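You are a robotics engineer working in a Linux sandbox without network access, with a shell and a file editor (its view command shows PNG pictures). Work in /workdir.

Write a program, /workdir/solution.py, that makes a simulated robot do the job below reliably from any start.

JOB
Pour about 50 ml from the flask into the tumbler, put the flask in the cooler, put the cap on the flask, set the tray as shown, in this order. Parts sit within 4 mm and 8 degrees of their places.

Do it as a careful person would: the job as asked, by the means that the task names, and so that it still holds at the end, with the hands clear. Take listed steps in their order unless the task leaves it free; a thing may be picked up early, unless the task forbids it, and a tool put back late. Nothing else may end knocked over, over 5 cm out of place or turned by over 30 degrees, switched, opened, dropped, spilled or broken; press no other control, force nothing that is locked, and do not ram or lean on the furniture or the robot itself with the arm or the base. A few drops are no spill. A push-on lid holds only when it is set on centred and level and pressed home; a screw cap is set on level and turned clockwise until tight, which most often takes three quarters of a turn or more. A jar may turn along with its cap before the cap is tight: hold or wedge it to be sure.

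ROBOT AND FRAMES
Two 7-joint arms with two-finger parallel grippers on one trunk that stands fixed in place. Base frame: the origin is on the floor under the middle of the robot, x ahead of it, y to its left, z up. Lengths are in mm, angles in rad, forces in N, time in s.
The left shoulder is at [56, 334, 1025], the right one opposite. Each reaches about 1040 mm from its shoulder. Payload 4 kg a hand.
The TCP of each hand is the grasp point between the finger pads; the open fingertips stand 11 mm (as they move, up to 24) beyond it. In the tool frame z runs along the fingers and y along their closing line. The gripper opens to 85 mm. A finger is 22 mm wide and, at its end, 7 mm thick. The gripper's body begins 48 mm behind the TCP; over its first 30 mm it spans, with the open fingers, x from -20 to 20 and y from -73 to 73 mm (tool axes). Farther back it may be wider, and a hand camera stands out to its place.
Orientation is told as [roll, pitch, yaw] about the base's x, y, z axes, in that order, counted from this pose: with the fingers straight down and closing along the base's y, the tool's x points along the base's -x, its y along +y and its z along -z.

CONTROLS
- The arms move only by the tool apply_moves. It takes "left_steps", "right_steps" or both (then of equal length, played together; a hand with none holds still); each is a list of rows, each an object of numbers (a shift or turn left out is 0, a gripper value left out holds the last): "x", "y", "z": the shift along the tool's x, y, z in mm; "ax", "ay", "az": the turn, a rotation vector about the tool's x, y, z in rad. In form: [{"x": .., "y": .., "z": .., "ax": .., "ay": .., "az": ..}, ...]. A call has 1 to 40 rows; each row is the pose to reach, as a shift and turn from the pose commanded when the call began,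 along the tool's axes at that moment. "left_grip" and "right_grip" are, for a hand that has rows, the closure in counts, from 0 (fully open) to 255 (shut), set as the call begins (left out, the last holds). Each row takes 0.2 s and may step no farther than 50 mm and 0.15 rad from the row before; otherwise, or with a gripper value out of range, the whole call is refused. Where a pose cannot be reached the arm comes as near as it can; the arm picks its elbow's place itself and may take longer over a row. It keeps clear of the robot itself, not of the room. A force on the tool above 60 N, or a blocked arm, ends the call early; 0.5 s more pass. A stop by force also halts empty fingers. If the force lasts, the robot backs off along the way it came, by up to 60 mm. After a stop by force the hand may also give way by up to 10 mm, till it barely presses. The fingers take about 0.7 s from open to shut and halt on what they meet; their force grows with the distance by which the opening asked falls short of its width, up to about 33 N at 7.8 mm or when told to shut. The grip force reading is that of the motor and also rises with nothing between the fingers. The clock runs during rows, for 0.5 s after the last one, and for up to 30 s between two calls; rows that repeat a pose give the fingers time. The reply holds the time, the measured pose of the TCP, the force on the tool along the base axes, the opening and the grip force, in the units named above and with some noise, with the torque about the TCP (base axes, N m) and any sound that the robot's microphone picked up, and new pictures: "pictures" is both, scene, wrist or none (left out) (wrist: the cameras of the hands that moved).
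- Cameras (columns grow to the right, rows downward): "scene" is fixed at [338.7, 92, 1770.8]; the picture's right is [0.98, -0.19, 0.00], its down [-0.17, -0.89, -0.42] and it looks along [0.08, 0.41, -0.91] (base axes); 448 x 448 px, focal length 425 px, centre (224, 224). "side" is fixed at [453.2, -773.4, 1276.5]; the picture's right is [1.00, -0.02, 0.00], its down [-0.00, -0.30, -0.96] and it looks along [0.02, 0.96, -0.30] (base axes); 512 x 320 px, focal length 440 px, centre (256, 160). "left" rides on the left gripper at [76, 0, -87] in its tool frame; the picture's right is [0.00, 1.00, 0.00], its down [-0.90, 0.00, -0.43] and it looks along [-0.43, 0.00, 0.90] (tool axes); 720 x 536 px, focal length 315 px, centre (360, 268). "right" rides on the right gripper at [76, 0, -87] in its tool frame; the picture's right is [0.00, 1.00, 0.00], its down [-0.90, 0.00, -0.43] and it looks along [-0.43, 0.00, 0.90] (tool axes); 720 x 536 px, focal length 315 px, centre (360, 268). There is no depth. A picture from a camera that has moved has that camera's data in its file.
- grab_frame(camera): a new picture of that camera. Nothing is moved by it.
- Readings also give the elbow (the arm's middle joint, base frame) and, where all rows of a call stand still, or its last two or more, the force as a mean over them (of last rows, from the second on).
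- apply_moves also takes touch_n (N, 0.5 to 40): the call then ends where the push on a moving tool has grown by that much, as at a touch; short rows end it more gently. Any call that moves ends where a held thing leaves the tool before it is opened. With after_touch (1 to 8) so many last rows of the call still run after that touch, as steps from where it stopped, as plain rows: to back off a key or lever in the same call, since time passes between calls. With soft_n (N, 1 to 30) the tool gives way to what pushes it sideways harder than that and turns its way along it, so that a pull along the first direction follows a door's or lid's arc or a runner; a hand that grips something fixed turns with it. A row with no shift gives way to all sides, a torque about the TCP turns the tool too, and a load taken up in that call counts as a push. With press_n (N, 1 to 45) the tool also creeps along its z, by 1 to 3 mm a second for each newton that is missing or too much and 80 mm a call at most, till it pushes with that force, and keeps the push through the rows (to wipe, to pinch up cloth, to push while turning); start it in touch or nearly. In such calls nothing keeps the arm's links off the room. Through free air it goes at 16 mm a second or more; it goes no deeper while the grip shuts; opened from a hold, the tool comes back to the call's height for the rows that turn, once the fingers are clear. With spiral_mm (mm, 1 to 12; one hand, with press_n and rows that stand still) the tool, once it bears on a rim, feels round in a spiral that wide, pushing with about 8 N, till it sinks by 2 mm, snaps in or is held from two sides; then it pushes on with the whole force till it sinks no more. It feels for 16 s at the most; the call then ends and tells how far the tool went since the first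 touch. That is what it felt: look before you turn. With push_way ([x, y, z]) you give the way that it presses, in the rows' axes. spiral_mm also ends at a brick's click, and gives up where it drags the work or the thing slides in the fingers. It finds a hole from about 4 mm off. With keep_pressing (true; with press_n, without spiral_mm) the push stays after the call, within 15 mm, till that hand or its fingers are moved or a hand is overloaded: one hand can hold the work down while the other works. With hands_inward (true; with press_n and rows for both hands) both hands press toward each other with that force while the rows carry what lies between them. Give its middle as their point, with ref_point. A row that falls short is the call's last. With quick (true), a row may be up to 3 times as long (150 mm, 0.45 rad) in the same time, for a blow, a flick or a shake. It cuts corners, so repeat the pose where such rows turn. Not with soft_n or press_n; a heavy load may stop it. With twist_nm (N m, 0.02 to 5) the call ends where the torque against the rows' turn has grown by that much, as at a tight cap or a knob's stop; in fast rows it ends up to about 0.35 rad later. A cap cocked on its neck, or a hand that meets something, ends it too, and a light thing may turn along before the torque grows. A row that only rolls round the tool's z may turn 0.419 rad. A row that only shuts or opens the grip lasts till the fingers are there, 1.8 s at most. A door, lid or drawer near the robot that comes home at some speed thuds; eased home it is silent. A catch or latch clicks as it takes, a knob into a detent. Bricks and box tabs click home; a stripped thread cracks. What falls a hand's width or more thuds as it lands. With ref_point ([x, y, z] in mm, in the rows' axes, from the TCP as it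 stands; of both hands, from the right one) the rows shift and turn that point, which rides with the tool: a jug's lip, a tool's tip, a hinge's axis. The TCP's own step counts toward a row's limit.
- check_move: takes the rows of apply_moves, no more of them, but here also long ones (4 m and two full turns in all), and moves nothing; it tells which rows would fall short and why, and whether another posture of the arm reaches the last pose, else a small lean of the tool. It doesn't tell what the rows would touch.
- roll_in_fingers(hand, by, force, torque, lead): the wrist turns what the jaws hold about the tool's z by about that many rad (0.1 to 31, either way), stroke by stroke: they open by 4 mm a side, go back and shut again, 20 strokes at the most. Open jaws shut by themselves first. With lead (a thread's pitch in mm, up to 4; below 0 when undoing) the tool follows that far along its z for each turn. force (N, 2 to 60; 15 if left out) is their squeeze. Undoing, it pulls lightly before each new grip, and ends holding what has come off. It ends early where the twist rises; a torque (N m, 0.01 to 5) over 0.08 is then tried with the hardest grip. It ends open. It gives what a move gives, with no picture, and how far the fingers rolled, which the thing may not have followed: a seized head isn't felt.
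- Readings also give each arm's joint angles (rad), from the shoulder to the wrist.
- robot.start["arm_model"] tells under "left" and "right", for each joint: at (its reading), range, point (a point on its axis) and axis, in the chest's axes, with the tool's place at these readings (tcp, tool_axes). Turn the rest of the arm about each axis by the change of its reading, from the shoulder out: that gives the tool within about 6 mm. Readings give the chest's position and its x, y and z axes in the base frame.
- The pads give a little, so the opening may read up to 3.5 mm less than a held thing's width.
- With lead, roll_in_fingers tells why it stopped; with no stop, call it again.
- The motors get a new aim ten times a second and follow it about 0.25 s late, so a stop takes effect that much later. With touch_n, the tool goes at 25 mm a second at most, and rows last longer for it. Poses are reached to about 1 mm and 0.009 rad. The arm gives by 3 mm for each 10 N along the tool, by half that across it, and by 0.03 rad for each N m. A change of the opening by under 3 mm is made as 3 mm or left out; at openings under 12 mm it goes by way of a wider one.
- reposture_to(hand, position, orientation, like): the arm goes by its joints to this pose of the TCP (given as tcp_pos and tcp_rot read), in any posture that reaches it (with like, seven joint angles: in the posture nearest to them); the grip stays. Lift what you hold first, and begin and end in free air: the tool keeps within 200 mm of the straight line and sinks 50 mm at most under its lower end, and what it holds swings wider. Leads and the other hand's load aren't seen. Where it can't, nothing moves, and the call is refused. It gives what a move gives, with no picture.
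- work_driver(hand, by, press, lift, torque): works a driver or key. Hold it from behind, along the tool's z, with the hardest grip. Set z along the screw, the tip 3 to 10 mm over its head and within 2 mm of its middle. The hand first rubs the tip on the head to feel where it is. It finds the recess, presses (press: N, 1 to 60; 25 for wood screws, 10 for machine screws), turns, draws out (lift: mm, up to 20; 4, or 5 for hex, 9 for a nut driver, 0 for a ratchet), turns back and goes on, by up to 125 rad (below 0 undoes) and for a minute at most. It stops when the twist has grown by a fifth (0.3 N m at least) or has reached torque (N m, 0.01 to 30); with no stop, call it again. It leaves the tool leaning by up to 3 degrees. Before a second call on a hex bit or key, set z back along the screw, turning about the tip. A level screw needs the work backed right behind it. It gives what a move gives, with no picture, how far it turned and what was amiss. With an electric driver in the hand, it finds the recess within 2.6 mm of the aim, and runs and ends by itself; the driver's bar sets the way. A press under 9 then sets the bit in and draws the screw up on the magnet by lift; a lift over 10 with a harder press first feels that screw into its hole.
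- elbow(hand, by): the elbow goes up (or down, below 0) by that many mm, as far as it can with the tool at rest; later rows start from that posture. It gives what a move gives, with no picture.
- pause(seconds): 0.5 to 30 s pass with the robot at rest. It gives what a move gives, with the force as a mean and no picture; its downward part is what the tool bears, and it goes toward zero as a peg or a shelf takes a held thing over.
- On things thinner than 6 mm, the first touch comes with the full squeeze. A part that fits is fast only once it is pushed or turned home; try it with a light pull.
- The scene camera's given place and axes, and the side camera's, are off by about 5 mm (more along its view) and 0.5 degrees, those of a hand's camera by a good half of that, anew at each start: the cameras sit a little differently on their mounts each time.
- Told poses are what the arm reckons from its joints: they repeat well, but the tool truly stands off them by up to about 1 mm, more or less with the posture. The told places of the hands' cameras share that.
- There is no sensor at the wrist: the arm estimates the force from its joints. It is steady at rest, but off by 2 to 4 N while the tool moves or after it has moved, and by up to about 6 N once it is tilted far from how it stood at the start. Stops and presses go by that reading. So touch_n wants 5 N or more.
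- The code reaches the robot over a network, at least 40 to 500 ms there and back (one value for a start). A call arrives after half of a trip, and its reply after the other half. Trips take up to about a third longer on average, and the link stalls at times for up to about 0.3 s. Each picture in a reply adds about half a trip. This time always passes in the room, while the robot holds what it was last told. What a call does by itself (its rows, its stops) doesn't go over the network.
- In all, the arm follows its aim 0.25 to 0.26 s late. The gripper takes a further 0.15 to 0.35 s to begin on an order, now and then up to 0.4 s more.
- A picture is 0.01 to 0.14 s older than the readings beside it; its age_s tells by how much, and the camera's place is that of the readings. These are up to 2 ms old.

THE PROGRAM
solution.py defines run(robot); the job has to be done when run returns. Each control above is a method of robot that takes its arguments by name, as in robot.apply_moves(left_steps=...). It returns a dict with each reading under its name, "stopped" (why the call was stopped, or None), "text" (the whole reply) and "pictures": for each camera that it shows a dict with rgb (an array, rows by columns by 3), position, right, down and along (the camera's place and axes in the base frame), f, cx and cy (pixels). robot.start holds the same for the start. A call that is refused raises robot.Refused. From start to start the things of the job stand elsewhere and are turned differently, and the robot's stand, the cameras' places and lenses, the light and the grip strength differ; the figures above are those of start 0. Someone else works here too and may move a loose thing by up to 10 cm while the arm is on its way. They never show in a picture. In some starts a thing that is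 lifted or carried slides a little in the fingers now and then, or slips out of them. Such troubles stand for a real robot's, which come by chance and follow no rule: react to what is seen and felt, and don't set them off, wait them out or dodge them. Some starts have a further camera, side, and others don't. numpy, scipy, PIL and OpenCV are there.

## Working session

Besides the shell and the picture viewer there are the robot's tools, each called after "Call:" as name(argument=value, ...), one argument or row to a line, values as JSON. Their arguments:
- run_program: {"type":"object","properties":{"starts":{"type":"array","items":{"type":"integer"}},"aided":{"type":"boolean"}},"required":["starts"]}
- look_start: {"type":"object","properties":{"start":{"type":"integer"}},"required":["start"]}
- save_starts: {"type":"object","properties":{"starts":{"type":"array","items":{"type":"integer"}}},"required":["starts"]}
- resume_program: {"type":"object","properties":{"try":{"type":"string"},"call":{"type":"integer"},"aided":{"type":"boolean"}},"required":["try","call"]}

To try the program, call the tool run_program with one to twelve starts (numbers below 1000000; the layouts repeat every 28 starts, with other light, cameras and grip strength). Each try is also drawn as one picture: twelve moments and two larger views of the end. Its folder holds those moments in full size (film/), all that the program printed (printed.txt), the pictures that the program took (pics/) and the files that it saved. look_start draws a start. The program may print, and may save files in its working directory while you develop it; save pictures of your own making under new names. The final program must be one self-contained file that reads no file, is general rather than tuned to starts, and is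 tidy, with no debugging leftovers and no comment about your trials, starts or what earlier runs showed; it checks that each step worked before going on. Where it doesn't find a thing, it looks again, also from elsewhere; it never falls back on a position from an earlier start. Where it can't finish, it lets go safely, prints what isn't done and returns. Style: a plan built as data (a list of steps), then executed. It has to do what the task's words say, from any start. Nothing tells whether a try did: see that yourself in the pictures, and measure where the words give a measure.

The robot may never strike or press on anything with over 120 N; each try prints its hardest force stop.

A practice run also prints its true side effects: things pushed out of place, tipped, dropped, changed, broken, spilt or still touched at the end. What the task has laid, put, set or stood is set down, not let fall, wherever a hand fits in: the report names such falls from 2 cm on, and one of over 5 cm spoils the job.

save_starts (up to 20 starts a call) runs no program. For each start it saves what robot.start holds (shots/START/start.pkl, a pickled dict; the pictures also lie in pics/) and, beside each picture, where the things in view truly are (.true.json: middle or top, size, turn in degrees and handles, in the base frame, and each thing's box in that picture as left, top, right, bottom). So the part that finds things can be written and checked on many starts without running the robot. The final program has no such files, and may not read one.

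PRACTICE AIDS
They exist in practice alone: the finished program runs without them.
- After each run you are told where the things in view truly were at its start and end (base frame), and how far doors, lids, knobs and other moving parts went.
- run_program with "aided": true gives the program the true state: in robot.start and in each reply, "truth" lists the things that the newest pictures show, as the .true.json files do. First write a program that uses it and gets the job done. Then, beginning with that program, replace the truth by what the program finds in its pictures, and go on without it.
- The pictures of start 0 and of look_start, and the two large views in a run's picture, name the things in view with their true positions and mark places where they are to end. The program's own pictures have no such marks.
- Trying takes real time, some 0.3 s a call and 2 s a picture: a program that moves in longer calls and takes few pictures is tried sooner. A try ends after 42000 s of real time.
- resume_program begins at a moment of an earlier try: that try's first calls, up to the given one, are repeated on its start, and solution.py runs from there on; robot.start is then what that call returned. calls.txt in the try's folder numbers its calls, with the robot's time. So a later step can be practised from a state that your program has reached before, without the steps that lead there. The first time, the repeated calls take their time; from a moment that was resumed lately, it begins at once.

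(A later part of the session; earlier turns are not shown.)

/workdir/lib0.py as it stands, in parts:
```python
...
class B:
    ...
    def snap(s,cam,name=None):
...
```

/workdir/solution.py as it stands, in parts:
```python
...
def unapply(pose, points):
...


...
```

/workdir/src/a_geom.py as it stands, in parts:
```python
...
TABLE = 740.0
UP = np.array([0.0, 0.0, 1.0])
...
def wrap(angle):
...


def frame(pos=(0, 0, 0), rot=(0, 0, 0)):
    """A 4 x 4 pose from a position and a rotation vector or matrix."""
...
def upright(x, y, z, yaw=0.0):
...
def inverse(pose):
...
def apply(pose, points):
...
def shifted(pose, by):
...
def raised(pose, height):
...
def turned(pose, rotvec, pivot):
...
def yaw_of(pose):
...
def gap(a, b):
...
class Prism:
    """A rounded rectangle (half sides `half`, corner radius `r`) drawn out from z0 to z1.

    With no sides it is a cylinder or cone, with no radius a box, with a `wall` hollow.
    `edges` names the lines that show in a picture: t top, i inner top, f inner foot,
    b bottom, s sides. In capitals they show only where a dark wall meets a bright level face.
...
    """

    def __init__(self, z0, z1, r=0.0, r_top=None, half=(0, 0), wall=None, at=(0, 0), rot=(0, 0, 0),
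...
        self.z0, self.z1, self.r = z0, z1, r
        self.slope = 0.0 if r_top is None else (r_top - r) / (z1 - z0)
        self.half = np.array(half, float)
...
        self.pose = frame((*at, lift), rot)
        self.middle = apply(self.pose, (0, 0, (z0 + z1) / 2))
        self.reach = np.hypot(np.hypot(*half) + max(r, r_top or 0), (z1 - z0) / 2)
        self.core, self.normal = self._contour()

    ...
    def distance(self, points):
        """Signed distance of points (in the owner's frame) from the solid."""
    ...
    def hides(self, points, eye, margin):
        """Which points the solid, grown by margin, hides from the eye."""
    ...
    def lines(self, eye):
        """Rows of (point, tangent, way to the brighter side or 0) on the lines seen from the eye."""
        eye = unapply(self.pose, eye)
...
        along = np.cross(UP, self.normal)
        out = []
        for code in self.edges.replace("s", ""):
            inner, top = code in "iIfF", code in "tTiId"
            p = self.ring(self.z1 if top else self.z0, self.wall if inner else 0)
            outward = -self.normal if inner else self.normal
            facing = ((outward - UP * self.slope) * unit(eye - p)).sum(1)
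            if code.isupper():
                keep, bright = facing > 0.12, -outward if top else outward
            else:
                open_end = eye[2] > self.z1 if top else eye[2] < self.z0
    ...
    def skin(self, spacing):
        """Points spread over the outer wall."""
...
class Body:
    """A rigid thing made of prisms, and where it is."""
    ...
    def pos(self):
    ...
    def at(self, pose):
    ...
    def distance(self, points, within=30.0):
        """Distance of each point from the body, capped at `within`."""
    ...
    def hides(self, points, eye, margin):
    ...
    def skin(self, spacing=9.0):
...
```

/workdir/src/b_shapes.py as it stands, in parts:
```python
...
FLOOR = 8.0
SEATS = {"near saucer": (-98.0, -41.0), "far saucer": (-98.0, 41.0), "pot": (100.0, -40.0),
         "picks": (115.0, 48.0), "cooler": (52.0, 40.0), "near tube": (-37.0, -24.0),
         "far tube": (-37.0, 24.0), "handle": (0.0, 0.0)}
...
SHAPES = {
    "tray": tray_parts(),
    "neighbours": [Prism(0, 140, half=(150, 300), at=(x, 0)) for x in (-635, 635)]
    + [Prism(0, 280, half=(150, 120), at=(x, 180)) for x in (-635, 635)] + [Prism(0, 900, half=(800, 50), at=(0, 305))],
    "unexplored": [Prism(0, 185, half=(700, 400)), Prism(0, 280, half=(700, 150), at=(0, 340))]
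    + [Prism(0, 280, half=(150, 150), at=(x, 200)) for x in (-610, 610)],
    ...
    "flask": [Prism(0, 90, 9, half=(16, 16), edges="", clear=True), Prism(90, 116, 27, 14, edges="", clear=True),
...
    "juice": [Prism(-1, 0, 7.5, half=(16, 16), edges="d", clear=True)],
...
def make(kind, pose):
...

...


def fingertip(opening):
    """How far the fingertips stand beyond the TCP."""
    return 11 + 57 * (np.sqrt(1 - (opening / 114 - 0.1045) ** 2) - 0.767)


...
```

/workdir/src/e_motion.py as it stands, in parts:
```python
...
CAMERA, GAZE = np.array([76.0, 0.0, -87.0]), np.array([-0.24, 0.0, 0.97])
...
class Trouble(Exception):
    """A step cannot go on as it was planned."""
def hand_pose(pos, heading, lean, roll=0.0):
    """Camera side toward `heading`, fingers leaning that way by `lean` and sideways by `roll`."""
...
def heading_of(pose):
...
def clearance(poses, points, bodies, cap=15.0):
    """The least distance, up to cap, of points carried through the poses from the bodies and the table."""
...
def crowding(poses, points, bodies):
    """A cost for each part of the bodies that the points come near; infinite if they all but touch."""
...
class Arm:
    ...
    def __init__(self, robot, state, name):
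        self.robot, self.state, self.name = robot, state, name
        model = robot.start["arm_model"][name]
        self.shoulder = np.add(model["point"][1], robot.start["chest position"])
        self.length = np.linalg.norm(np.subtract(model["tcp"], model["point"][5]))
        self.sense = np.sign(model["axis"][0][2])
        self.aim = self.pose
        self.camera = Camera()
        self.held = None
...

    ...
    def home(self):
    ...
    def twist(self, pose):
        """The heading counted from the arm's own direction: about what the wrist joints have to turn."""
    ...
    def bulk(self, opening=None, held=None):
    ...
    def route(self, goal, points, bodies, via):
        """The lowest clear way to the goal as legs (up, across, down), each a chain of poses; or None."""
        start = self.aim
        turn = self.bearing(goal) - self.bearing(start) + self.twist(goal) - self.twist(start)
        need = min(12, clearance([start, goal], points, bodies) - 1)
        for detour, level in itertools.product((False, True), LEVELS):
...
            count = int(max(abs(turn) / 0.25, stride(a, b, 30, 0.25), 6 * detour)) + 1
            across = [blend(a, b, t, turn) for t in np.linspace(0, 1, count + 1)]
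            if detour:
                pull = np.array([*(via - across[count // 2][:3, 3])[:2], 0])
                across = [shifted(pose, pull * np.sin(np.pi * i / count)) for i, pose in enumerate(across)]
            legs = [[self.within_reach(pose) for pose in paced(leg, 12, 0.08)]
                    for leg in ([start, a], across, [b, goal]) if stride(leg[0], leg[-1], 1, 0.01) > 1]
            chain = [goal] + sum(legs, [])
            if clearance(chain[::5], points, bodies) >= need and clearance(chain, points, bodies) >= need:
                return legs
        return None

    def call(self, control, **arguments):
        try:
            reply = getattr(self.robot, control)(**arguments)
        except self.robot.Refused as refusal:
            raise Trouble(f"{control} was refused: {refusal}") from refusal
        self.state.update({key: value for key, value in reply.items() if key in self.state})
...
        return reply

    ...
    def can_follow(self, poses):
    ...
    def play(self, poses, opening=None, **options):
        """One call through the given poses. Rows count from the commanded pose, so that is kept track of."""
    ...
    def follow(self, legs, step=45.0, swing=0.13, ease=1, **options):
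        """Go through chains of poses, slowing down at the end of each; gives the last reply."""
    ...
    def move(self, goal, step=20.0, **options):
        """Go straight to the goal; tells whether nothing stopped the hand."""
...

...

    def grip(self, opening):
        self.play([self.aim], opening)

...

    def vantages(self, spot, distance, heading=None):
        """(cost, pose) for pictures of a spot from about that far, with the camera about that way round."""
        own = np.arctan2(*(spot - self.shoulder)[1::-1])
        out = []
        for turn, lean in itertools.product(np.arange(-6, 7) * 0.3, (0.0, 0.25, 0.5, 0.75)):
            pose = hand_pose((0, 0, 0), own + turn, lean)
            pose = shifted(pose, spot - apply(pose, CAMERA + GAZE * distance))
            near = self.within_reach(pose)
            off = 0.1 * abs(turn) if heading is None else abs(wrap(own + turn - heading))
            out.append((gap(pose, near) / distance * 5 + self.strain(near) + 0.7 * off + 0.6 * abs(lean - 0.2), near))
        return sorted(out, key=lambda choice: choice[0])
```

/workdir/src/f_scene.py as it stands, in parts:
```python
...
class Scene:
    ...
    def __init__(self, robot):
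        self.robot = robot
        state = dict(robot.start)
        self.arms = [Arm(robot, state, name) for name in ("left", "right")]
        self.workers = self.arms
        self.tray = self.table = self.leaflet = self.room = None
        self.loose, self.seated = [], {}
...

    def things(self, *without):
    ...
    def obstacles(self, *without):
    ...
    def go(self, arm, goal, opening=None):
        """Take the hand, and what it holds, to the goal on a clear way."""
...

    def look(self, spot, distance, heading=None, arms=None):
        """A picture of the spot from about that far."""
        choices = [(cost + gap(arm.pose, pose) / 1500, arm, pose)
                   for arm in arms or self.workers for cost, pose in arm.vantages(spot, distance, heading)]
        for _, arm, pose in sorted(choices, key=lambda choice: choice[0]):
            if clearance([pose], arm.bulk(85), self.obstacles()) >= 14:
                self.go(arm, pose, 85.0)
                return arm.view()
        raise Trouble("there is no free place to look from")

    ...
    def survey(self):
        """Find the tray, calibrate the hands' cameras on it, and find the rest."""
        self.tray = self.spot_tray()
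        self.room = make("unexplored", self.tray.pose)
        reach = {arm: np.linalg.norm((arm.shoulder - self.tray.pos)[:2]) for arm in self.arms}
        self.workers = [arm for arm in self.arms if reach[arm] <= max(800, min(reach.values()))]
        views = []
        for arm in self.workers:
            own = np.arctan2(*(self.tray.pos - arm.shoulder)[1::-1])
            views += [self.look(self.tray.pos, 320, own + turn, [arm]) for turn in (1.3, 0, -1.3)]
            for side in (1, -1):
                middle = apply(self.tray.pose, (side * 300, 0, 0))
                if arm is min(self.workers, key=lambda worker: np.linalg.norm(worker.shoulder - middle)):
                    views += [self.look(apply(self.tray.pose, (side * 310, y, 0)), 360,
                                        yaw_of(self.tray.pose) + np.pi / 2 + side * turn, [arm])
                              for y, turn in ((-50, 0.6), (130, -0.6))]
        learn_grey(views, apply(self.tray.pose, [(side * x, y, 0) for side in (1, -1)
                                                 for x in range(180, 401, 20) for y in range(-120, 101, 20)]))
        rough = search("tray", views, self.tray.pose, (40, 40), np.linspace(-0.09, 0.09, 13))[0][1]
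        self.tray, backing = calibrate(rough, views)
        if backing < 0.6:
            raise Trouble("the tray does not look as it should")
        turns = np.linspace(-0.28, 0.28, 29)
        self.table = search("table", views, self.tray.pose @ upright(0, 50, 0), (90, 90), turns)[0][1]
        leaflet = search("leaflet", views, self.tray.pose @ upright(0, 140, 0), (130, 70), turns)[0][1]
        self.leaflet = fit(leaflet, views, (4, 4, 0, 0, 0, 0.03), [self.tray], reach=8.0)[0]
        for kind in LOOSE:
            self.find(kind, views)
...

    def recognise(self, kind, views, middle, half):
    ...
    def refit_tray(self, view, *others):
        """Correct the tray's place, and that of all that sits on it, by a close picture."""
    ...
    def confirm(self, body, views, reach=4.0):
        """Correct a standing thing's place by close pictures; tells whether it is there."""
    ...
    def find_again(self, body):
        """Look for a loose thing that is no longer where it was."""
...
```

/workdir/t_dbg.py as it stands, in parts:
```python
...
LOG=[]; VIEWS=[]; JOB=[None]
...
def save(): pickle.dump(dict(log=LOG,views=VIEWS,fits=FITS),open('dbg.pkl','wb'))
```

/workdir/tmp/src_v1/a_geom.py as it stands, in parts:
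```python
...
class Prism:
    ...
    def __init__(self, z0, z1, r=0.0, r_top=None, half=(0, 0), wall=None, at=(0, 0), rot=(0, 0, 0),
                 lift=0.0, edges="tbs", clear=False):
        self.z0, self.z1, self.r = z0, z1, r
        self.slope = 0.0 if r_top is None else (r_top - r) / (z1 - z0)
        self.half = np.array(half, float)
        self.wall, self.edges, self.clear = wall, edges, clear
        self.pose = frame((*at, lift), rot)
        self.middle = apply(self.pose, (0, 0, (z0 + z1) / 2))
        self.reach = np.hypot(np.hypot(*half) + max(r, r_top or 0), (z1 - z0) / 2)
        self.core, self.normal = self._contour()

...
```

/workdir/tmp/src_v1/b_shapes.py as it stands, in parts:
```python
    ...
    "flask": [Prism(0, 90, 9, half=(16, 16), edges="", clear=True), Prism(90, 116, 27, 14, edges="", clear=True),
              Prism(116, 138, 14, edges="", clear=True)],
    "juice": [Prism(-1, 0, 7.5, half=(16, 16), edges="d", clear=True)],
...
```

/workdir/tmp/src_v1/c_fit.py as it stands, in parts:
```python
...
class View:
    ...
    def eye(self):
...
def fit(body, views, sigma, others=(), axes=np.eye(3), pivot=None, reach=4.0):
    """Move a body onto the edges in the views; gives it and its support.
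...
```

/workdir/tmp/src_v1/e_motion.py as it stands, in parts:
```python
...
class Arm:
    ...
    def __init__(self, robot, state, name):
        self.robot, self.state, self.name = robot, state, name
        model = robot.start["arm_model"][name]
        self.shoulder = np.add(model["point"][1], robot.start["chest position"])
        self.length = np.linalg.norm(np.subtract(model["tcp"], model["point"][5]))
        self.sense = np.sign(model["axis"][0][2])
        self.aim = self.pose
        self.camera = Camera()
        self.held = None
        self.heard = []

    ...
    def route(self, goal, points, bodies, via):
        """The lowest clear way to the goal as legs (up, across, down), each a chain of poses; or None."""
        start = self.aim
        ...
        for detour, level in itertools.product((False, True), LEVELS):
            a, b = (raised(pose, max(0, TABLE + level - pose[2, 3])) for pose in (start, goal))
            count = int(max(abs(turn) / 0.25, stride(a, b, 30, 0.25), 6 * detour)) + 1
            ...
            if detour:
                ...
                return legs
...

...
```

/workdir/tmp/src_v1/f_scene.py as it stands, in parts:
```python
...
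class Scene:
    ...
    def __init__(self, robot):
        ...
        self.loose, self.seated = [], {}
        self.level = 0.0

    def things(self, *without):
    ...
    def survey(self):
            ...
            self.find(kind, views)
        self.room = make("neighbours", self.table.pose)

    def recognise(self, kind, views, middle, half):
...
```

View /workdir/tmp/v.png

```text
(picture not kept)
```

```bash
cd /workdir && cp -r src tmp/src_v1 && python3 - <<'E'
import re
def sub(f,a,b,n=1):
    s=open(f).read(); assert s.count(a)>=1,(f,a); open(f,'w').write(s.replace(a,b,n))
# geometry: lines that show only from some directions
sub('src/a_geom.py','''    d is the rim of a dark top.
''','''    d is the rim of a dark top. They show only to an eye that is off the axis by an angle within `seen`.
''')
sub('src/a_geom.py','''lift=0.0, edges="tbs", clear=False):''','''lift=0.0, edges="tbs", clear=False, seen=(0, 4)):''')
sub('src/a_geom.py','''self.wall, self.edges, self.clear = wall, edges, clear''','''self.wall, self.edges, self.clear, self.seen = wall, edges, clear, seen''')
sub('src/a_geom.py','''        along = np.cross(UP, self.normal)
        out = []
''','''        if not self.seen[0] <= np.arctan2(np.hypot(*eye[:2]), eye[2] - self.z1) <= self.seen[1]:
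            return np.zeros((0, 9))
        along = np.cross(UP, self.normal)
        out = []
''')
sub('src/b_shapes.py','''              Prism(116, 138, 14, edges="", clear=True)],''','''              Prism(116, 138, 14, edges="", clear=True), Prism(115, 116, 13.9, edges="d", clear=True, seen=(0, 0.25)),
              Prism(87, 88, 9, half=(16, 16), edges="t", clear=True, seen=(0, 0.25))],''')
s=open('src/b_shapes.py').read()
a=s.index('def filled_flask'); b=s.index('def fingertip')
s=s[:a]+'''def filled_flask(pose, level):
    """The glass hardly shows: the flask is known by its neck from above, and else by the top of its juice."""
    juice = Prism(level - 1, level, 7.5, half=(16, 16), edges="d", clear=True, seen=(0.25, 4))
    return Body("flask", SHAPES["flask"] + [juice], pose)


'''+s[b:]
open('src/b_shapes.py','w').write(s)
sub('src/e_motion.py','''        self.state.update({key: value for key, value in reply.items() if key in self.state})
''','''        self.state.update({key: value for key, value in reply.items() if key in self.state})
        self.heard += str(reply.get("heard") or "")
''')
sub('src/e_motion.py','self.heard = []','self.heard = ""')
sub('src/e_motion.py','''a, b = (raised(pose, max(0, TABLE + level - pose[2, 3])) for pose in (start, goal))''','''a, b = (raised(pose, max(0, max(TABLE + level, goal[2, 3]) - pose[2, 3])) for pose in (start, goal))''')
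sub('src/e_motion.py','''    def grip(self, opening):''','''    def rise(self, height, step=20.0):
        self.move(raised(self.aim, height), step)

    def grip(self, opening):''')
sub('src/f_scene.py','''        self.level = 0.0
''','''        self.level, self.views = 0.0, []
''')
sub('src/f_scene.py','''        self.room = make("neighbours", self.table.pose)
''','''        self.room, self.views = make("neighbours", self.table.pose), views
''')
E
cat > src/g_job.py <<'E'


# ---------------------------------------------------------------- handling the things

class Grip(NamedTuple):
    """How a kind of thing is held: its width, and how high above its foot the fingertips are."""
    width: float
    tip: float
    leans: tuple = (0.0, 0.2, 0.35, 0.5)
    rolls: tuple = (0.0,)
    faces: int = 0


GRIPS = {"flask": Grip(50.0, 56.5, (0.785, 0.65), faces=4), "cap": Grip(36.8, 4.0), "saucer": Grip(57.4, 7.0),
         "cup": Grip(53.5, 48.0), "tumbler": Grip(53.2, 48.0), "pot": Grip(57.0, 14.0), "lid": Grip(17.2, 15.0),
         "picks": Grip(27.0, 20.0), "stirrer": Grip(12.2, 87.0),
         "handle": Grip(20.6, 154.0, (0.0, 0.2, 0.35), (-0.3, 0.3), faces=2)}
# Where a thing is tried when it lands on its seat's rim, in units of the seat's play.
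PROBES = [np.zeros(3)] * 2 + [radius * np.array([np.cos(a), np.sin(a), 0]) for radius, count in ((1.1, 6), (2.2, 10))
                              for a in np.arange(count) * 2 * np.pi / count]


def height_of(body):
    return body.skin()[:, 2].max()


def headings(kind, pose):
    faces = GRIPS[kind].faces
    return yaw_of(pose) + np.pi / 2 + np.arange(faces or 24) * 2 * np.pi / (faces or 24)


def grasp_pose(kind, pose, heading, lean, roll):
    grip = GRIPS[kind]
    if kind == "handle":
        hand = hand_pose(apply(pose, (0, 0, 165)), heading, lean, roll)
        return hand @ frame((0, 0, 165 - grip.tip - fingertip(grip.width)))
    height = grip.tip + fingertip(grip.width) * np.cos(lean) + 11 * np.sin(lean)
    return hand_pose(apply(pose, (0, 0, height)), heading, lean)


def gripped(body, hand):
    """The body in the tool frame, once the pads have centred it and lie flat on it."""
    pose = body.pose
    if body.kind == "flask":
        pose = upright(*body.pos, heading_of(hand))
    elif body.kind == "handle":
        pose = turned(pose, UP * wrap(2 * (heading_of(hand) - np.pi / 2 - yaw_of(pose))) / 2, body.pos)
    pose = inverse(hand) @ pose
    pose[1, 3] -= apply(pose, (0, 0, GRIPS[body.kind].tip + 11))[1]
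    return body.at(pose)


def seating_pose(held, place, heading):
    """The hand's pose, about that way round, that stands the held thing upright on the place."""
    yaw = heading - heading_of(inverse(held.pose))
    faces = GRIPS[held.kind].faces
    if faces:
        yaw = yaw_of(place) + np.round((yaw - yaw_of(place)) * faces / (2 * np.pi)) * 2 * np.pi / faces
    return upright(*place[:3, 3], yaw) @ inverse(held.pose)


def hidden_share(points, pose, bodies):
    """How much of the points the bodies hide from the hand's camera."""
    return np.any([body.hides(points, apply(pose, CAMERA), 2.0) for body in bodies], axis=0).mean()


class Handler(Scene):
    """Picking up, setting down and pressing home."""

    def ranked(self, arm, options, points, obstacles, sights):
        """Yield the options, each a list of poses, as (cost, poses): those with least strain, crowding and hiding first."""
        waiting = sorted(((max(map(arm.strain, poses)) + 0.1 * abs(arm.twist(poses[0])), poses) for poses in options),
                         key=lambda option: option[0])
        costed = []
        for effort, poses in [option for option in waiting if option[0] < 1.2] + [(99.0, None)]:
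            costed.sort(key=lambda option: option[0])
            while costed and costed[0][0] <= effort:
                yield costed.pop(0)
            if poses:
                cost = effort + crowding(poses, points, obstacles)
                if cost < np.inf:
                    costed.append((cost + sum(hidden_share(sights, pose, obstacles) for pose in poses[:2]), poses))

    def cheapest(self, *arguments):
        return next(self.ranked(*arguments), (np.inf, None))

    def plan_seating(self, arm, held, step, *without):
        place = self.place(step)
        poses = (seating_pose(held, place, heading) for heading in headings(held.kind, place))
        return self.cheapest(arm, [[raised(pose, step.rim + 5), pose, raised(pose, step.rim + 35)] for pose in poses],
                             arm.bulk(GRIPS[held.kind].width + 8), self.obstacles(*without),
                             apply(raised(place, step.rim + 3), held.skin(20.0)))

    def plan_grasp(self, body, later_cost):
        """The arm, its grasp and the pose above it that suit both the taking and what follows best."""
        grip, best = GRIPS[body.kind], (np.inf, None, None)
        rise = height_of(body) - grip.tip + 14
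        for lean, roll, arm in itertools.product(grip.leans, grip.rolls, self.workers):
            cost = 1.2 * abs(lean - grip.leans[0])
            if cost < best[0]:
                poses = (grasp_pose(body.kind, body.pose, heading, lean, roll) for heading in headings(body.kind, body.pose))
                taking, poses = self.cheapest(arm, [[pose, raised(pose, rise), raised(pose, rise / 2)] for pose in poses],
                                              arm.bulk(grip.width + 12), self.obstacles(body),
                                              apply(body.pose, body.skin(20.0)))
                cost += taking
            if cost < best[0]:
                best = min(best, (cost + later_cost(arm, gripped(body, poses[0])), arm, poses), key=lambda option: option[0])
        if best[1] is None:
            raise Trouble(f"no hand can get at the {body.kind}")
        return best[1], *best[2][:2]

    def check_hold(self, arm):
        if abs(arm.opening - GRIPS[arm.held.kind].width + 1.5) > 4:
            raise Trouble(f"the {arm.held.kind} is not in the fingers")

    def watch(self, arm):
        """A picture, and by it where the held thing sits in the fingers now."""
        self.check_hold(arm)
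        view = arm.view()
        hand = view.hand.pose
        body = arm.held.at(hand @ arm.held.pose)
        steady, slid = (fit(body, [view], sigma, (), hand[:3, :3], hand[:3, 3], reach)
                        for sigma, reach in (((0.7, 0.5, 0.7, 0.006, 0.012, 0.006), 2.0), ((4, 0.6, 5, 0.015, 0.1, 0.015), 9.0)))
        found, backing = slid if slid[1] > steady[1] + 0.08 else steady
        if backing > 0.3 and body.kind != "flask":
            arm.held.pose = inverse(hand) @ found.pose
        return view

    def take(self, kind, later_cost):
        """Pick up the loose thing of that kind that is nearest to the tray; gives the arm."""
        grip = GRIPS[kind]
        for _ in range(5):
            body = min((body for body in self.loose if body.kind == kind), key=lambda body: gap(body.pose, self.tray.pose))
            arm, grasp, above = self.plan_grasp(body, functools.partial(later_cost, body))
            planned = body.pose
            self.go(arm, above, grip.width + 12)
            if not self.confirm(body, [arm.view()], 8.0):
                self.find_again(body)
            elif gap(planned, body.pose) < 4:
                grasp = body.pose @ inverse(planned) @ grasp
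                arm.move(raised(grasp, above[2, 3] - grasp[2, 3]))
                if arm.move(grasp, 5.0, touch_n=8) and self.close_on(arm, body):
                    return arm
                arm.rise(above[2, 3] - arm.aim[2, 3])
        raise Trouble(f"the {kind} could not be grasped")

    def close_on(self, arm, body):
        """Grip the thing if it is still between the fingers, and lift it clear."""
        expected, width = body.pose, GRIPS[body.kind].width
        if not self.confirm(body, [arm.view()]) or gap(expected, body.pose) > 3:
            return False
        held = gripped(body, arm.pose)
        arm.grip(0.0)
        if abs(arm.opening - width + 1.5) > 4:
            arm.grip(width + 12)
            return False
        self.loose.remove(body)
        arm.held = held
        self.watch(arm)
        low = clearance([raised(body.pose, 18)], body.skin(), self.things()) > 8
        arm.rise(18 if low else 45, 8.0)
        self.check_hold(arm)
        return True

    def place(self, step):
        base = self.seated[step.on] if step.on else self.tray
        return upright(*apply(base.pose, step.at), yaw_of(base.pose))

    def standing_off(self, arm, step):
        """How far the held thing's foot is above its place."""
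        return apply(arm.pose, arm.held.pos)[2] - self.place(step)[2, 3]

    def seat(self, arm, step):
        """Lower the held thing into its seat; where it lands on the rim, look again and try a little aside."""
        poses = self.plan_seating(arm, arm.held, step)[1]
        if poses is None:
            raise Trouble(f"the {step.kind} cannot be brought to its place")
        heading = heading_of(poses[0])

        def over(height, aside=(0, 0, 0)):
            return raised(seating_pose(arm.held, shifted(self.place(step), aside), heading), height)

        def sight():
            view = self.watch(arm)
            self.refit_tray(view, arm.held.at(view.hand.pose @ arm.held.pose))

        self.go(arm, over(step.rim + 13))
        sight()
        arm.move(over(step.rim + 5), 5.0)
        for probe in PROBES:
            sight()
            arm.move(over(step.rim + 3, probe * step.play), 5.0)
            arm.heard = ""
            for force in (6, 12):
                arm.move(over(-1.0, probe * step.play), 1.5, touch_n=force)
                if not step.proud + 1.8 < self.standing_off(arm, step) < step.rim - 2.5:
                    break
            self.watch(arm)
            if self.standing_off(arm, step) < step.proud + 1.8:
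                return
            arm.rise(step.rim + 4 - self.standing_off(arm, step), 5.0)
        raise Trouble(f"the {step.kind} does not go into its seat")

    def release(self, arm):
        """Let go and rise clear; gives the thing as it was left."""
        body, grip = arm.held.at(arm.pose @ arm.held.pose), GRIPS[arm.held.kind]
        arm.held = None
        arm.grip(grip.width + 8)
        arm.rise(height_of(body) - grip.tip + 14)
        return body.at(upright(*body.pos, yaw_of(body.pose)))

    def put(self, step):
        arm = next((arm for arm in self.arms if arm.held), None)
        arm = arm or self.take(step.kind, lambda body, arm, held: self.plan_seating(arm, held, step, body)[0])
        self.seat(arm, step)
        body = self.seated[step.name] = self.release(arm)
        if not step.proud:
            body.pose[2, 3] = self.place(step)[2, 3]
        view = arm.view()
        self.refit_tray(view)
        self.confirm(body, [view])
        if step.proud:
            self.press(arm, step)

    def press(self, arm, step):
        """Press the thing down with the shut fingers, harder each time, till it has been heard to snap."""
        body = self.seated[step.name]
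        top = apply(body.pose, (0, 0, height_of(body)))
        options = [[hand_pose(top + UP * (height + fingertip(0)), heading, 0.0) for height in (0, 12)]
                   for heading in np.arange(24) * np.pi / 12]
        poses = self.cheapest(arm, options, arm.bulk(0), self.obstacles(body), top[None])[1]
        if poses is None:
            raise Trouble(f"the {step.kind} cannot be pressed")
        arm.grip(0.0)
        self.go(arm, poses[1])
        arm.move(raised(poses[0], -3), 2.0, touch_n=6)
        for force in (15, 25, 35, 45):
            arm.play([arm.aim] * 8, press_n=force)
            if "snap" in arm.heard:
                break
        arm.rise(force + 15, 10.0)
        arm.grip(60.0)
        self.confirm(body, [arm.view()])
E
cat > src/h_pour.py <<'E'


# ---------------------------------------------------------------- pouring

LIP = np.array([12.5, 0.0, 138.0])
RIM = 68.0
FLASK_INSIDE = [Prism(3, 90, 7.5, half=(16, 16)), Prism(90, 116, 25, 12.5), Prism(116, 138, 12.5)]


@functools.cache
def flask_cells():
    """Points that fill the flask, one for each 8 cubic millimetres."""
    grid = np.mgrid[-23.5:24:1, -23:24:2, 4:138:4].reshape(3, -1).T
    return grid[np.min([part.distance(grid) for part in FLASK_INSIDE], axis=0) <= 0]


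def brimming_tilt(volume):
    """The tilt at which that many ml reach the flask's lip."""
    tilts = np.linspace(1.8, 0.9, 46)
    kept = [((LIP - flask_cells()) @ (-np.sin(tilt), 0, np.cos(tilt)) > 0).sum() * 0.008 for tilt in tilts]
    return np.interp(volume, kept, tilts)


def pouring_pose(held, tumbler, heading, tilt, floor):
    """The hand's pose with the flask's lip over the tumbler, as low as its foot, `floor` above the table, allows."""
    height = max(RIM + 9, floor + LIP[2] * np.cos(tilt) + (25 - LIP[0]) * np.sin(tilt))
    back = 9 + 110 * max(0.0, 1 - tilt / 0.9)
    lip = upright(*tumbler.pos, heading) @ frame((-back, 0, height), (0, tilt, 0))
    return lip @ frame(-LIP) @ inverse(held.pose)


class Job(Handler):
    """The handling, and the pouring."""

    def pourings(self, arm, held, *without):
        """The ways to pour, the best first, as (cost, poses from the look at the tumbler to the steepest tilt)."""
        tumbler = next(body for body in self.loose if body.kind == "tumbler")
        options = [[pouring_pose(held, tumbler, heading, tilt, height)
                    for tilt, height in ((0.3, 85), (0.9, floor + 25), (1.1, floor), (1.3, floor), (1.5, floor), (1.68, floor))]
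                   for heading in np.arange(24) * np.pi / 12 for floor in (20, 45)]
        return self.ranked(arm, options, arm.bulk(50, held), self.obstacles(*without), tumbler.pos[None] + UP * RIM)

    def read_level(self, flask):
        """Measure how high the juice stands in the flask, from two sides."""
        own = yaw_of(self.table.pose) + np.pi / 2
        views = [self.look(flask.pos + UP * 60, 250, own + turn, lean=0.8) for turn in (0.9, -0.9)]
        juice, backing = fit(make("juice", raised(flask.pose, self.level)), views, (5, 5, 8, 0, 0, 0.08), self.things(flask), reach=10.0)
        print('level', self.level, juice.pos - flask.pos, backing)
        self.level = juice.pos[2] - TABLE
        self.loose[self.loose.index(flask)] = filled_flask(raised(juice.pose, -self.level), self.level)
E
cat > src/z_plan.py <<'E'


# ---------------------------------------------------------------- the plan

class Put(NamedTuple):
    """A thing goes to `at` on the tray or on an earlier step's thing, past a rim that high, with that much play.

    One that stands `proud` of its place when set in is then pressed home.
    """
    name: str
    kind: str
    on: str
    at: tuple
    rim: float
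    play: float
    proud: float = 0.0


PLAN = [
    Put("flask in the cooler", "flask", "", (*SEATS["cooler"], FLOOR), 32, 2.5),
    Put("cap on the flask", "cap", "flask in the cooler", (0, 0, 124.6), 14, 0.7, 5),
    Put("far saucer", "saucer", "", (*SEATS["far saucer"], FLOOR), 5, 1.1),
    Put("near saucer", "saucer", "", (*SEATS["near saucer"], FLOOR), 5, 1.1),
    Put("cup on the far saucer", "cup", "far saucer", (0, 0, 12), 4, 2.0),
    Put("tumbler on the near saucer", "tumbler", "near saucer", (0, 0, 12), 4, 2.0),
    Put("plum pot", "pot", "", (*SEATS["pot"], FLOOR), 5, 1.2),
    Put("lid on the pot", "lid", "plum pot", (0, 0, 29.5), 6.5, 0.7, 2.5),
    Put("toothpick pot", "picks", "", (*SEATS["picks"], FLOOR), 12, 0.8),
    Put("far stirrer", "stirrer", "", (*SEATS["far tube"], FLOOR), 28, 0.7),
    Put("near stirrer", "stirrer", "", (*SEATS["near tube"], FLOOR), 28, 0.7),
    Put("handle", "handle", "", (0, 0, FLOOR), 18, 0.7, 8),
]
E
python3 lg.py 010_start3 180 192 | cut -c1-200; python3 lg.py 010_start3 224 240 | cut -c1-200
```

```text
180 r take/watch view[68] lid 0.74 [ 0.   0.5 -0.1] 0.2d lid 0.74 [-0.   0.5 -0.2] 0.5d
181 r take/move   [ 821.5 -423.1  799.7] w17.7 F[0.1, 0.9, -1.0] 
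182 r seat/go   [ 622.7 -190.6  838.8] w17.7 F[0.2, 0.6, -0.5] 
183 r seat/watch view[69] lid 0.67 [-0.3  0.3 -0.1] 0.1d lid 0.69 [-0.2  0.3 -0.2] 0.6d tray 0.70 [ 0.4 -0.1  0.1] 0.0d
184 r seat/move   [ 622.8 -190.5  832.3] w17.7 F[-1.0, 0.3, -0.1] 
185 r seat/watch view[70] lid 0.73 [-0.   0.2  0.1] 0.2d lid 0.76 [0.  0.2 0. ] 0.5d tray 0.71 [-0.3 -0.   0. ] 0.0d
186 r seat/move   [ 624.  -190.6  829.2] w17.7 F[0.8, -0.9, -0.3] 
187 r seat/move  {'touch_n': 6} [ 624.1 -190.3  821.2] w17.7 F[1.3, 0.5, 2.3] 
188 r seat/watch view[71] lid 0.68 [-0.1 -0.2  0. ] 0.1d lid 0.68 [-0.1 -0.2  0.1] 0.2d
189 r seat/grip  {'right_grip': 180} [ 623.4 -190.2  819.6] w25.1 F[0.4, 1.3, -1.5] {'heard': 'snap'}
190 r seat/move   [ 623.8 -190.3  849. ] w25.1 F[-0.9, 1.3, -0.9] 
191 r run/seat view[72] lid 0.65 [-0.8 -0.9 -0. ] 0.0d
224 l run/take view[82] stirrer 0.77 [-0.   0.3  0.1] 0.1d
225 l take/grip  {'left_grip': 254} [643.5 207.6 859.1] w12.4 F[0.9, -0.5, 2.1] 
226 l take/watch view[83] stirrer 0.57 [0.3 0.2 0. ] 0.1d stirrer 0.62 [-1.1 -8.5 -0.9] 4.4d
227 l take/move   [643.9 207.3 900.9] w12.4 F[0.8, -0.4, 1.2] 
228 l seat/go   [664.7 -43.8 902.2] w12.4 F[-0.2, 0.4, 1.2] 
229 l seat/watch view[84] stirrer 0.72 [-0.4  0.9  0. ] 0.4d stirrer 0.74 [-0.2  0.9  1.3] 0.6d tray 0.90 [ 0.5 -0.2 -0.3] 0.1d
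230 l seat/move   [665.8 -44.5 894.3] w12.4 F[-0.4, 0.0, 1.3] 
231 l seat/watch view[85] stirrer 0.71 [0.2 0.1 0. ] 0.0d stirrer 0.73 [ 0.4 -0.2  1.9] 0.2d tray 0.89 [ 0.2  0.  -0.2] 0.0d
232 l seat/move   [665.6 -44.8 891. ] w12.4 F[-0.1, -0.1, 1.5] 
233 l seat/move  {'touch_n': 6} [665.9 -44.7 862.1] w12.4 F[-0.2, -0.8, 3.3] 
234 l seat/watch view[86] stirrer 0.59 [ 0.8 -0.2  0. ] 0.4d stirrer 0.61 [ 1.2 -0.2  1.1] 0.5d
235 l seat/grip  {'left_grip': 194} [665.4 -43.9 860.4] w20.5 F[-0.2, 1.3, 1.5] 
236 l seat/move   [665.5 -44.6 893.9] w20.5 F[0.7, -0.7, -0.5] 
237 l run/seat view[87] stirrer 0.49 [-0.1 -0.3 -0. ] 0.2d
238 l go/lift_elbow elbow {'hand': 'left', 'by': 31.605992853833186} [665.6 -44.7 894.3] w20.5 F[0.2, -0.5, 0.4] 
239 l take/go  {'left_grip': 182} [690.5 210.5 891. ] w24.5 F[-0.3, 0.4, 1.0] 
```

```bash
cd /workdir && cat > ed.py <<'E'
def sub(f,a,b,n=1):
    f='/workdir/src/'+f if '/' not in f and f[1]=='_' and f[0] in 'abcdefghiz' else f
    s=open(f).read(); assert s.count(a)>=1,(f,a); open(f,'w').write(s.replace(a,b,n))
def between(f,a,b,new):
    f='/workdir/src/'+f
    s=open(f).read(); i=s.index(a); j=s.index(b,i) if b else len(s); open(f,'w').write(s[:i]+new+s[j:])
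E
python3 - <<'E'
from ed import *
sub('e_motion.py','def vantages(self, spot, distance, heading=None):','def vantages(self, spot, distance, heading=None, slant=0.2):')
sub('e_motion.py','(0.0, 0.25, 0.5, 0.75)):','(0.0, 0.25, 0.5, 0.75, 1.0)):')
sub('e_motion.py','0.6 * abs(lean - 0.2)','(0.4 + slant) * abs(lean - slant)')
sub('f_scene.py','def look(self, spot, distance, heading=None, arms=None):','def look(self, spot, distance, heading=None, arms=None, slant=0.2):')
sub('f_scene.py','arm.vantages(spot, distance, heading)','arm.vantages(spot, distance, heading, slant)')
sub('h_pour.py','lean=0.8','slant=1.0')
between('g_job.py','            for force in (6, 12):','            arm.rise(step.rim + 4','''            arm.move(over(-1.5, probe * step.play), 1.5, touch_n=6)
            if step.proud + 1.8 < self.standing_off(arm, step) < step.rim - 1.5:
                arm.move(over(-12.0, probe * step.play), 1.5, touch_n=11)
            self.watch(arm)
            if self.standing_off(arm, step) < step.proud + 1.8:
                return
''')
sub('z_plan.py','(0, 0, 124.6), 14, 0.7, 5)','(0, 0, 124.6), 14, 0.7, 3.5)')
sub('z_plan.py','(0, 0, 29.5), 6.5, 0.7, 2.5)','(0, 0, 31.0), 5.5, 0.7, 2.4)')
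sub('z_plan.py','18, 0.7, 8)','18, 0.7, 5)')
E
cat > t_run.py <<'E'
def pour_test(job):
    flask=next(b for b in job.loose if b.kind=='flask')
    job.read_level(flask)
    def later(body,arm,held):
        c=job.plan_seating(arm,held,PLAN[0],body)[0]
        return c if c==np.inf else c+next(job.pourings(arm,held,body),(np.inf,))[0]
    arm=job.take('flask',later)
    tumbler=next(b for b in job.loose if b.kind=='tumbler')
    cost,poses=next(job.pourings(arm,arm.held))
    heading=heading_of(poses[0]); floor=20 if poses[2][2,3]<pouring_pose(arm.held,tumbler,heading,1.1,30)[2,3] else 45
    job.go(arm,poses[0]); print('confirm',job.confirm(tumbler,[arm.view()],8.),'cost %.2f'%cost,'heading %.0f'%np.degrees(heading),floor)
    P=lambda t,f=None: pouring_pose(arm.held,tumbler,heading,t,f or floor+max(0,1.1-t)/0.8*(85-floor))
    print('can',arm.can_follow([P(t) for t in np.arange(0.4,1.7,.1)]))
    arm.follow([[P(t) for t in np.arange(0.4,1.01,.1)]],15,.06,1)
    print('confirm',job.confirm(tumbler,[arm.view()]))
    V=2160*(job.level-3)/1000; t0=brimming_tilt(V); t1=brimming_tilt(V-50)
    print('V %.0f t0 %.1f t1 %.1f'%(V,np.degrees(t0),np.degrees(t1)))
    arm.follow([[P(t) for t in np.linspace(1.0,t0-.1,4)[1:]]],10,.04,1)
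    up=list(np.linspace(t0-.1,t1,int((t1-t0+.1)/.026)+1)[1:]); down=list(np.arange(t1-.06,1.0,-.07))+[1.0]
    arm.play([P(t) for t in up+[t1]*10+down])
    arm.view()
    arm.call('pause',seconds=2); arm.view()
    arm.follow([[P(t) for t in np.arange(0.9,.29,-.1)]],15,.06,1); arm.view()
    job.put(PLAN[0])
    flask=job.seated[PLAN[0].name]; own=yaw_of(job.table.pose)+np.pi/2
    for t in (.9,-.9): job.look(flask.pos+UP*40,220,own+t,slant=1.0)
    job.look(tumbler.pos+UP*40,170,own,slant=1.0); job.look(tumbler.pos+UP*40,170,own,slant=.25)
def run(robot):
    job=JOB[0]=Job(robot)
    try:
        job.survey()
        if POUR: pour_test(job)
        for step in PLAN[POUR:]:
            job.put(step)
            print(step.name,unapply(job.place(step),job.seated[step.name].pos),len(LOG))
    except Trouble as e: print('TROUBLE',e)
    finally: save()
POUR=1
E
cat src/*.py t_dbg.py t_run.py > solution.py && python3 -c "
import solution as s, numpy as np
for l in (55,60,67,73,80):
    V=2.16*(l-3); print(l,V,(s.flask_cells()[:,2]<l).sum()*.008,np.degrees(s.brimming_tilt(V)),np.degrees(s.brimming_tilt(V-50)))
"
```

```text
55 112.32000000000001 116.06400000000001 81.44605551517164 88.21440997916038
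60 123.12 124.992 80.05008872007596 86.67501428455856
67 138.24 142.848 78.04050658706849 84.69260412145394
73 151.20000000000002 160.704 76.40233043126437 82.92868747388653
80 166.32000000000002 169.632 74.40686405596259 80.92925806259724
```

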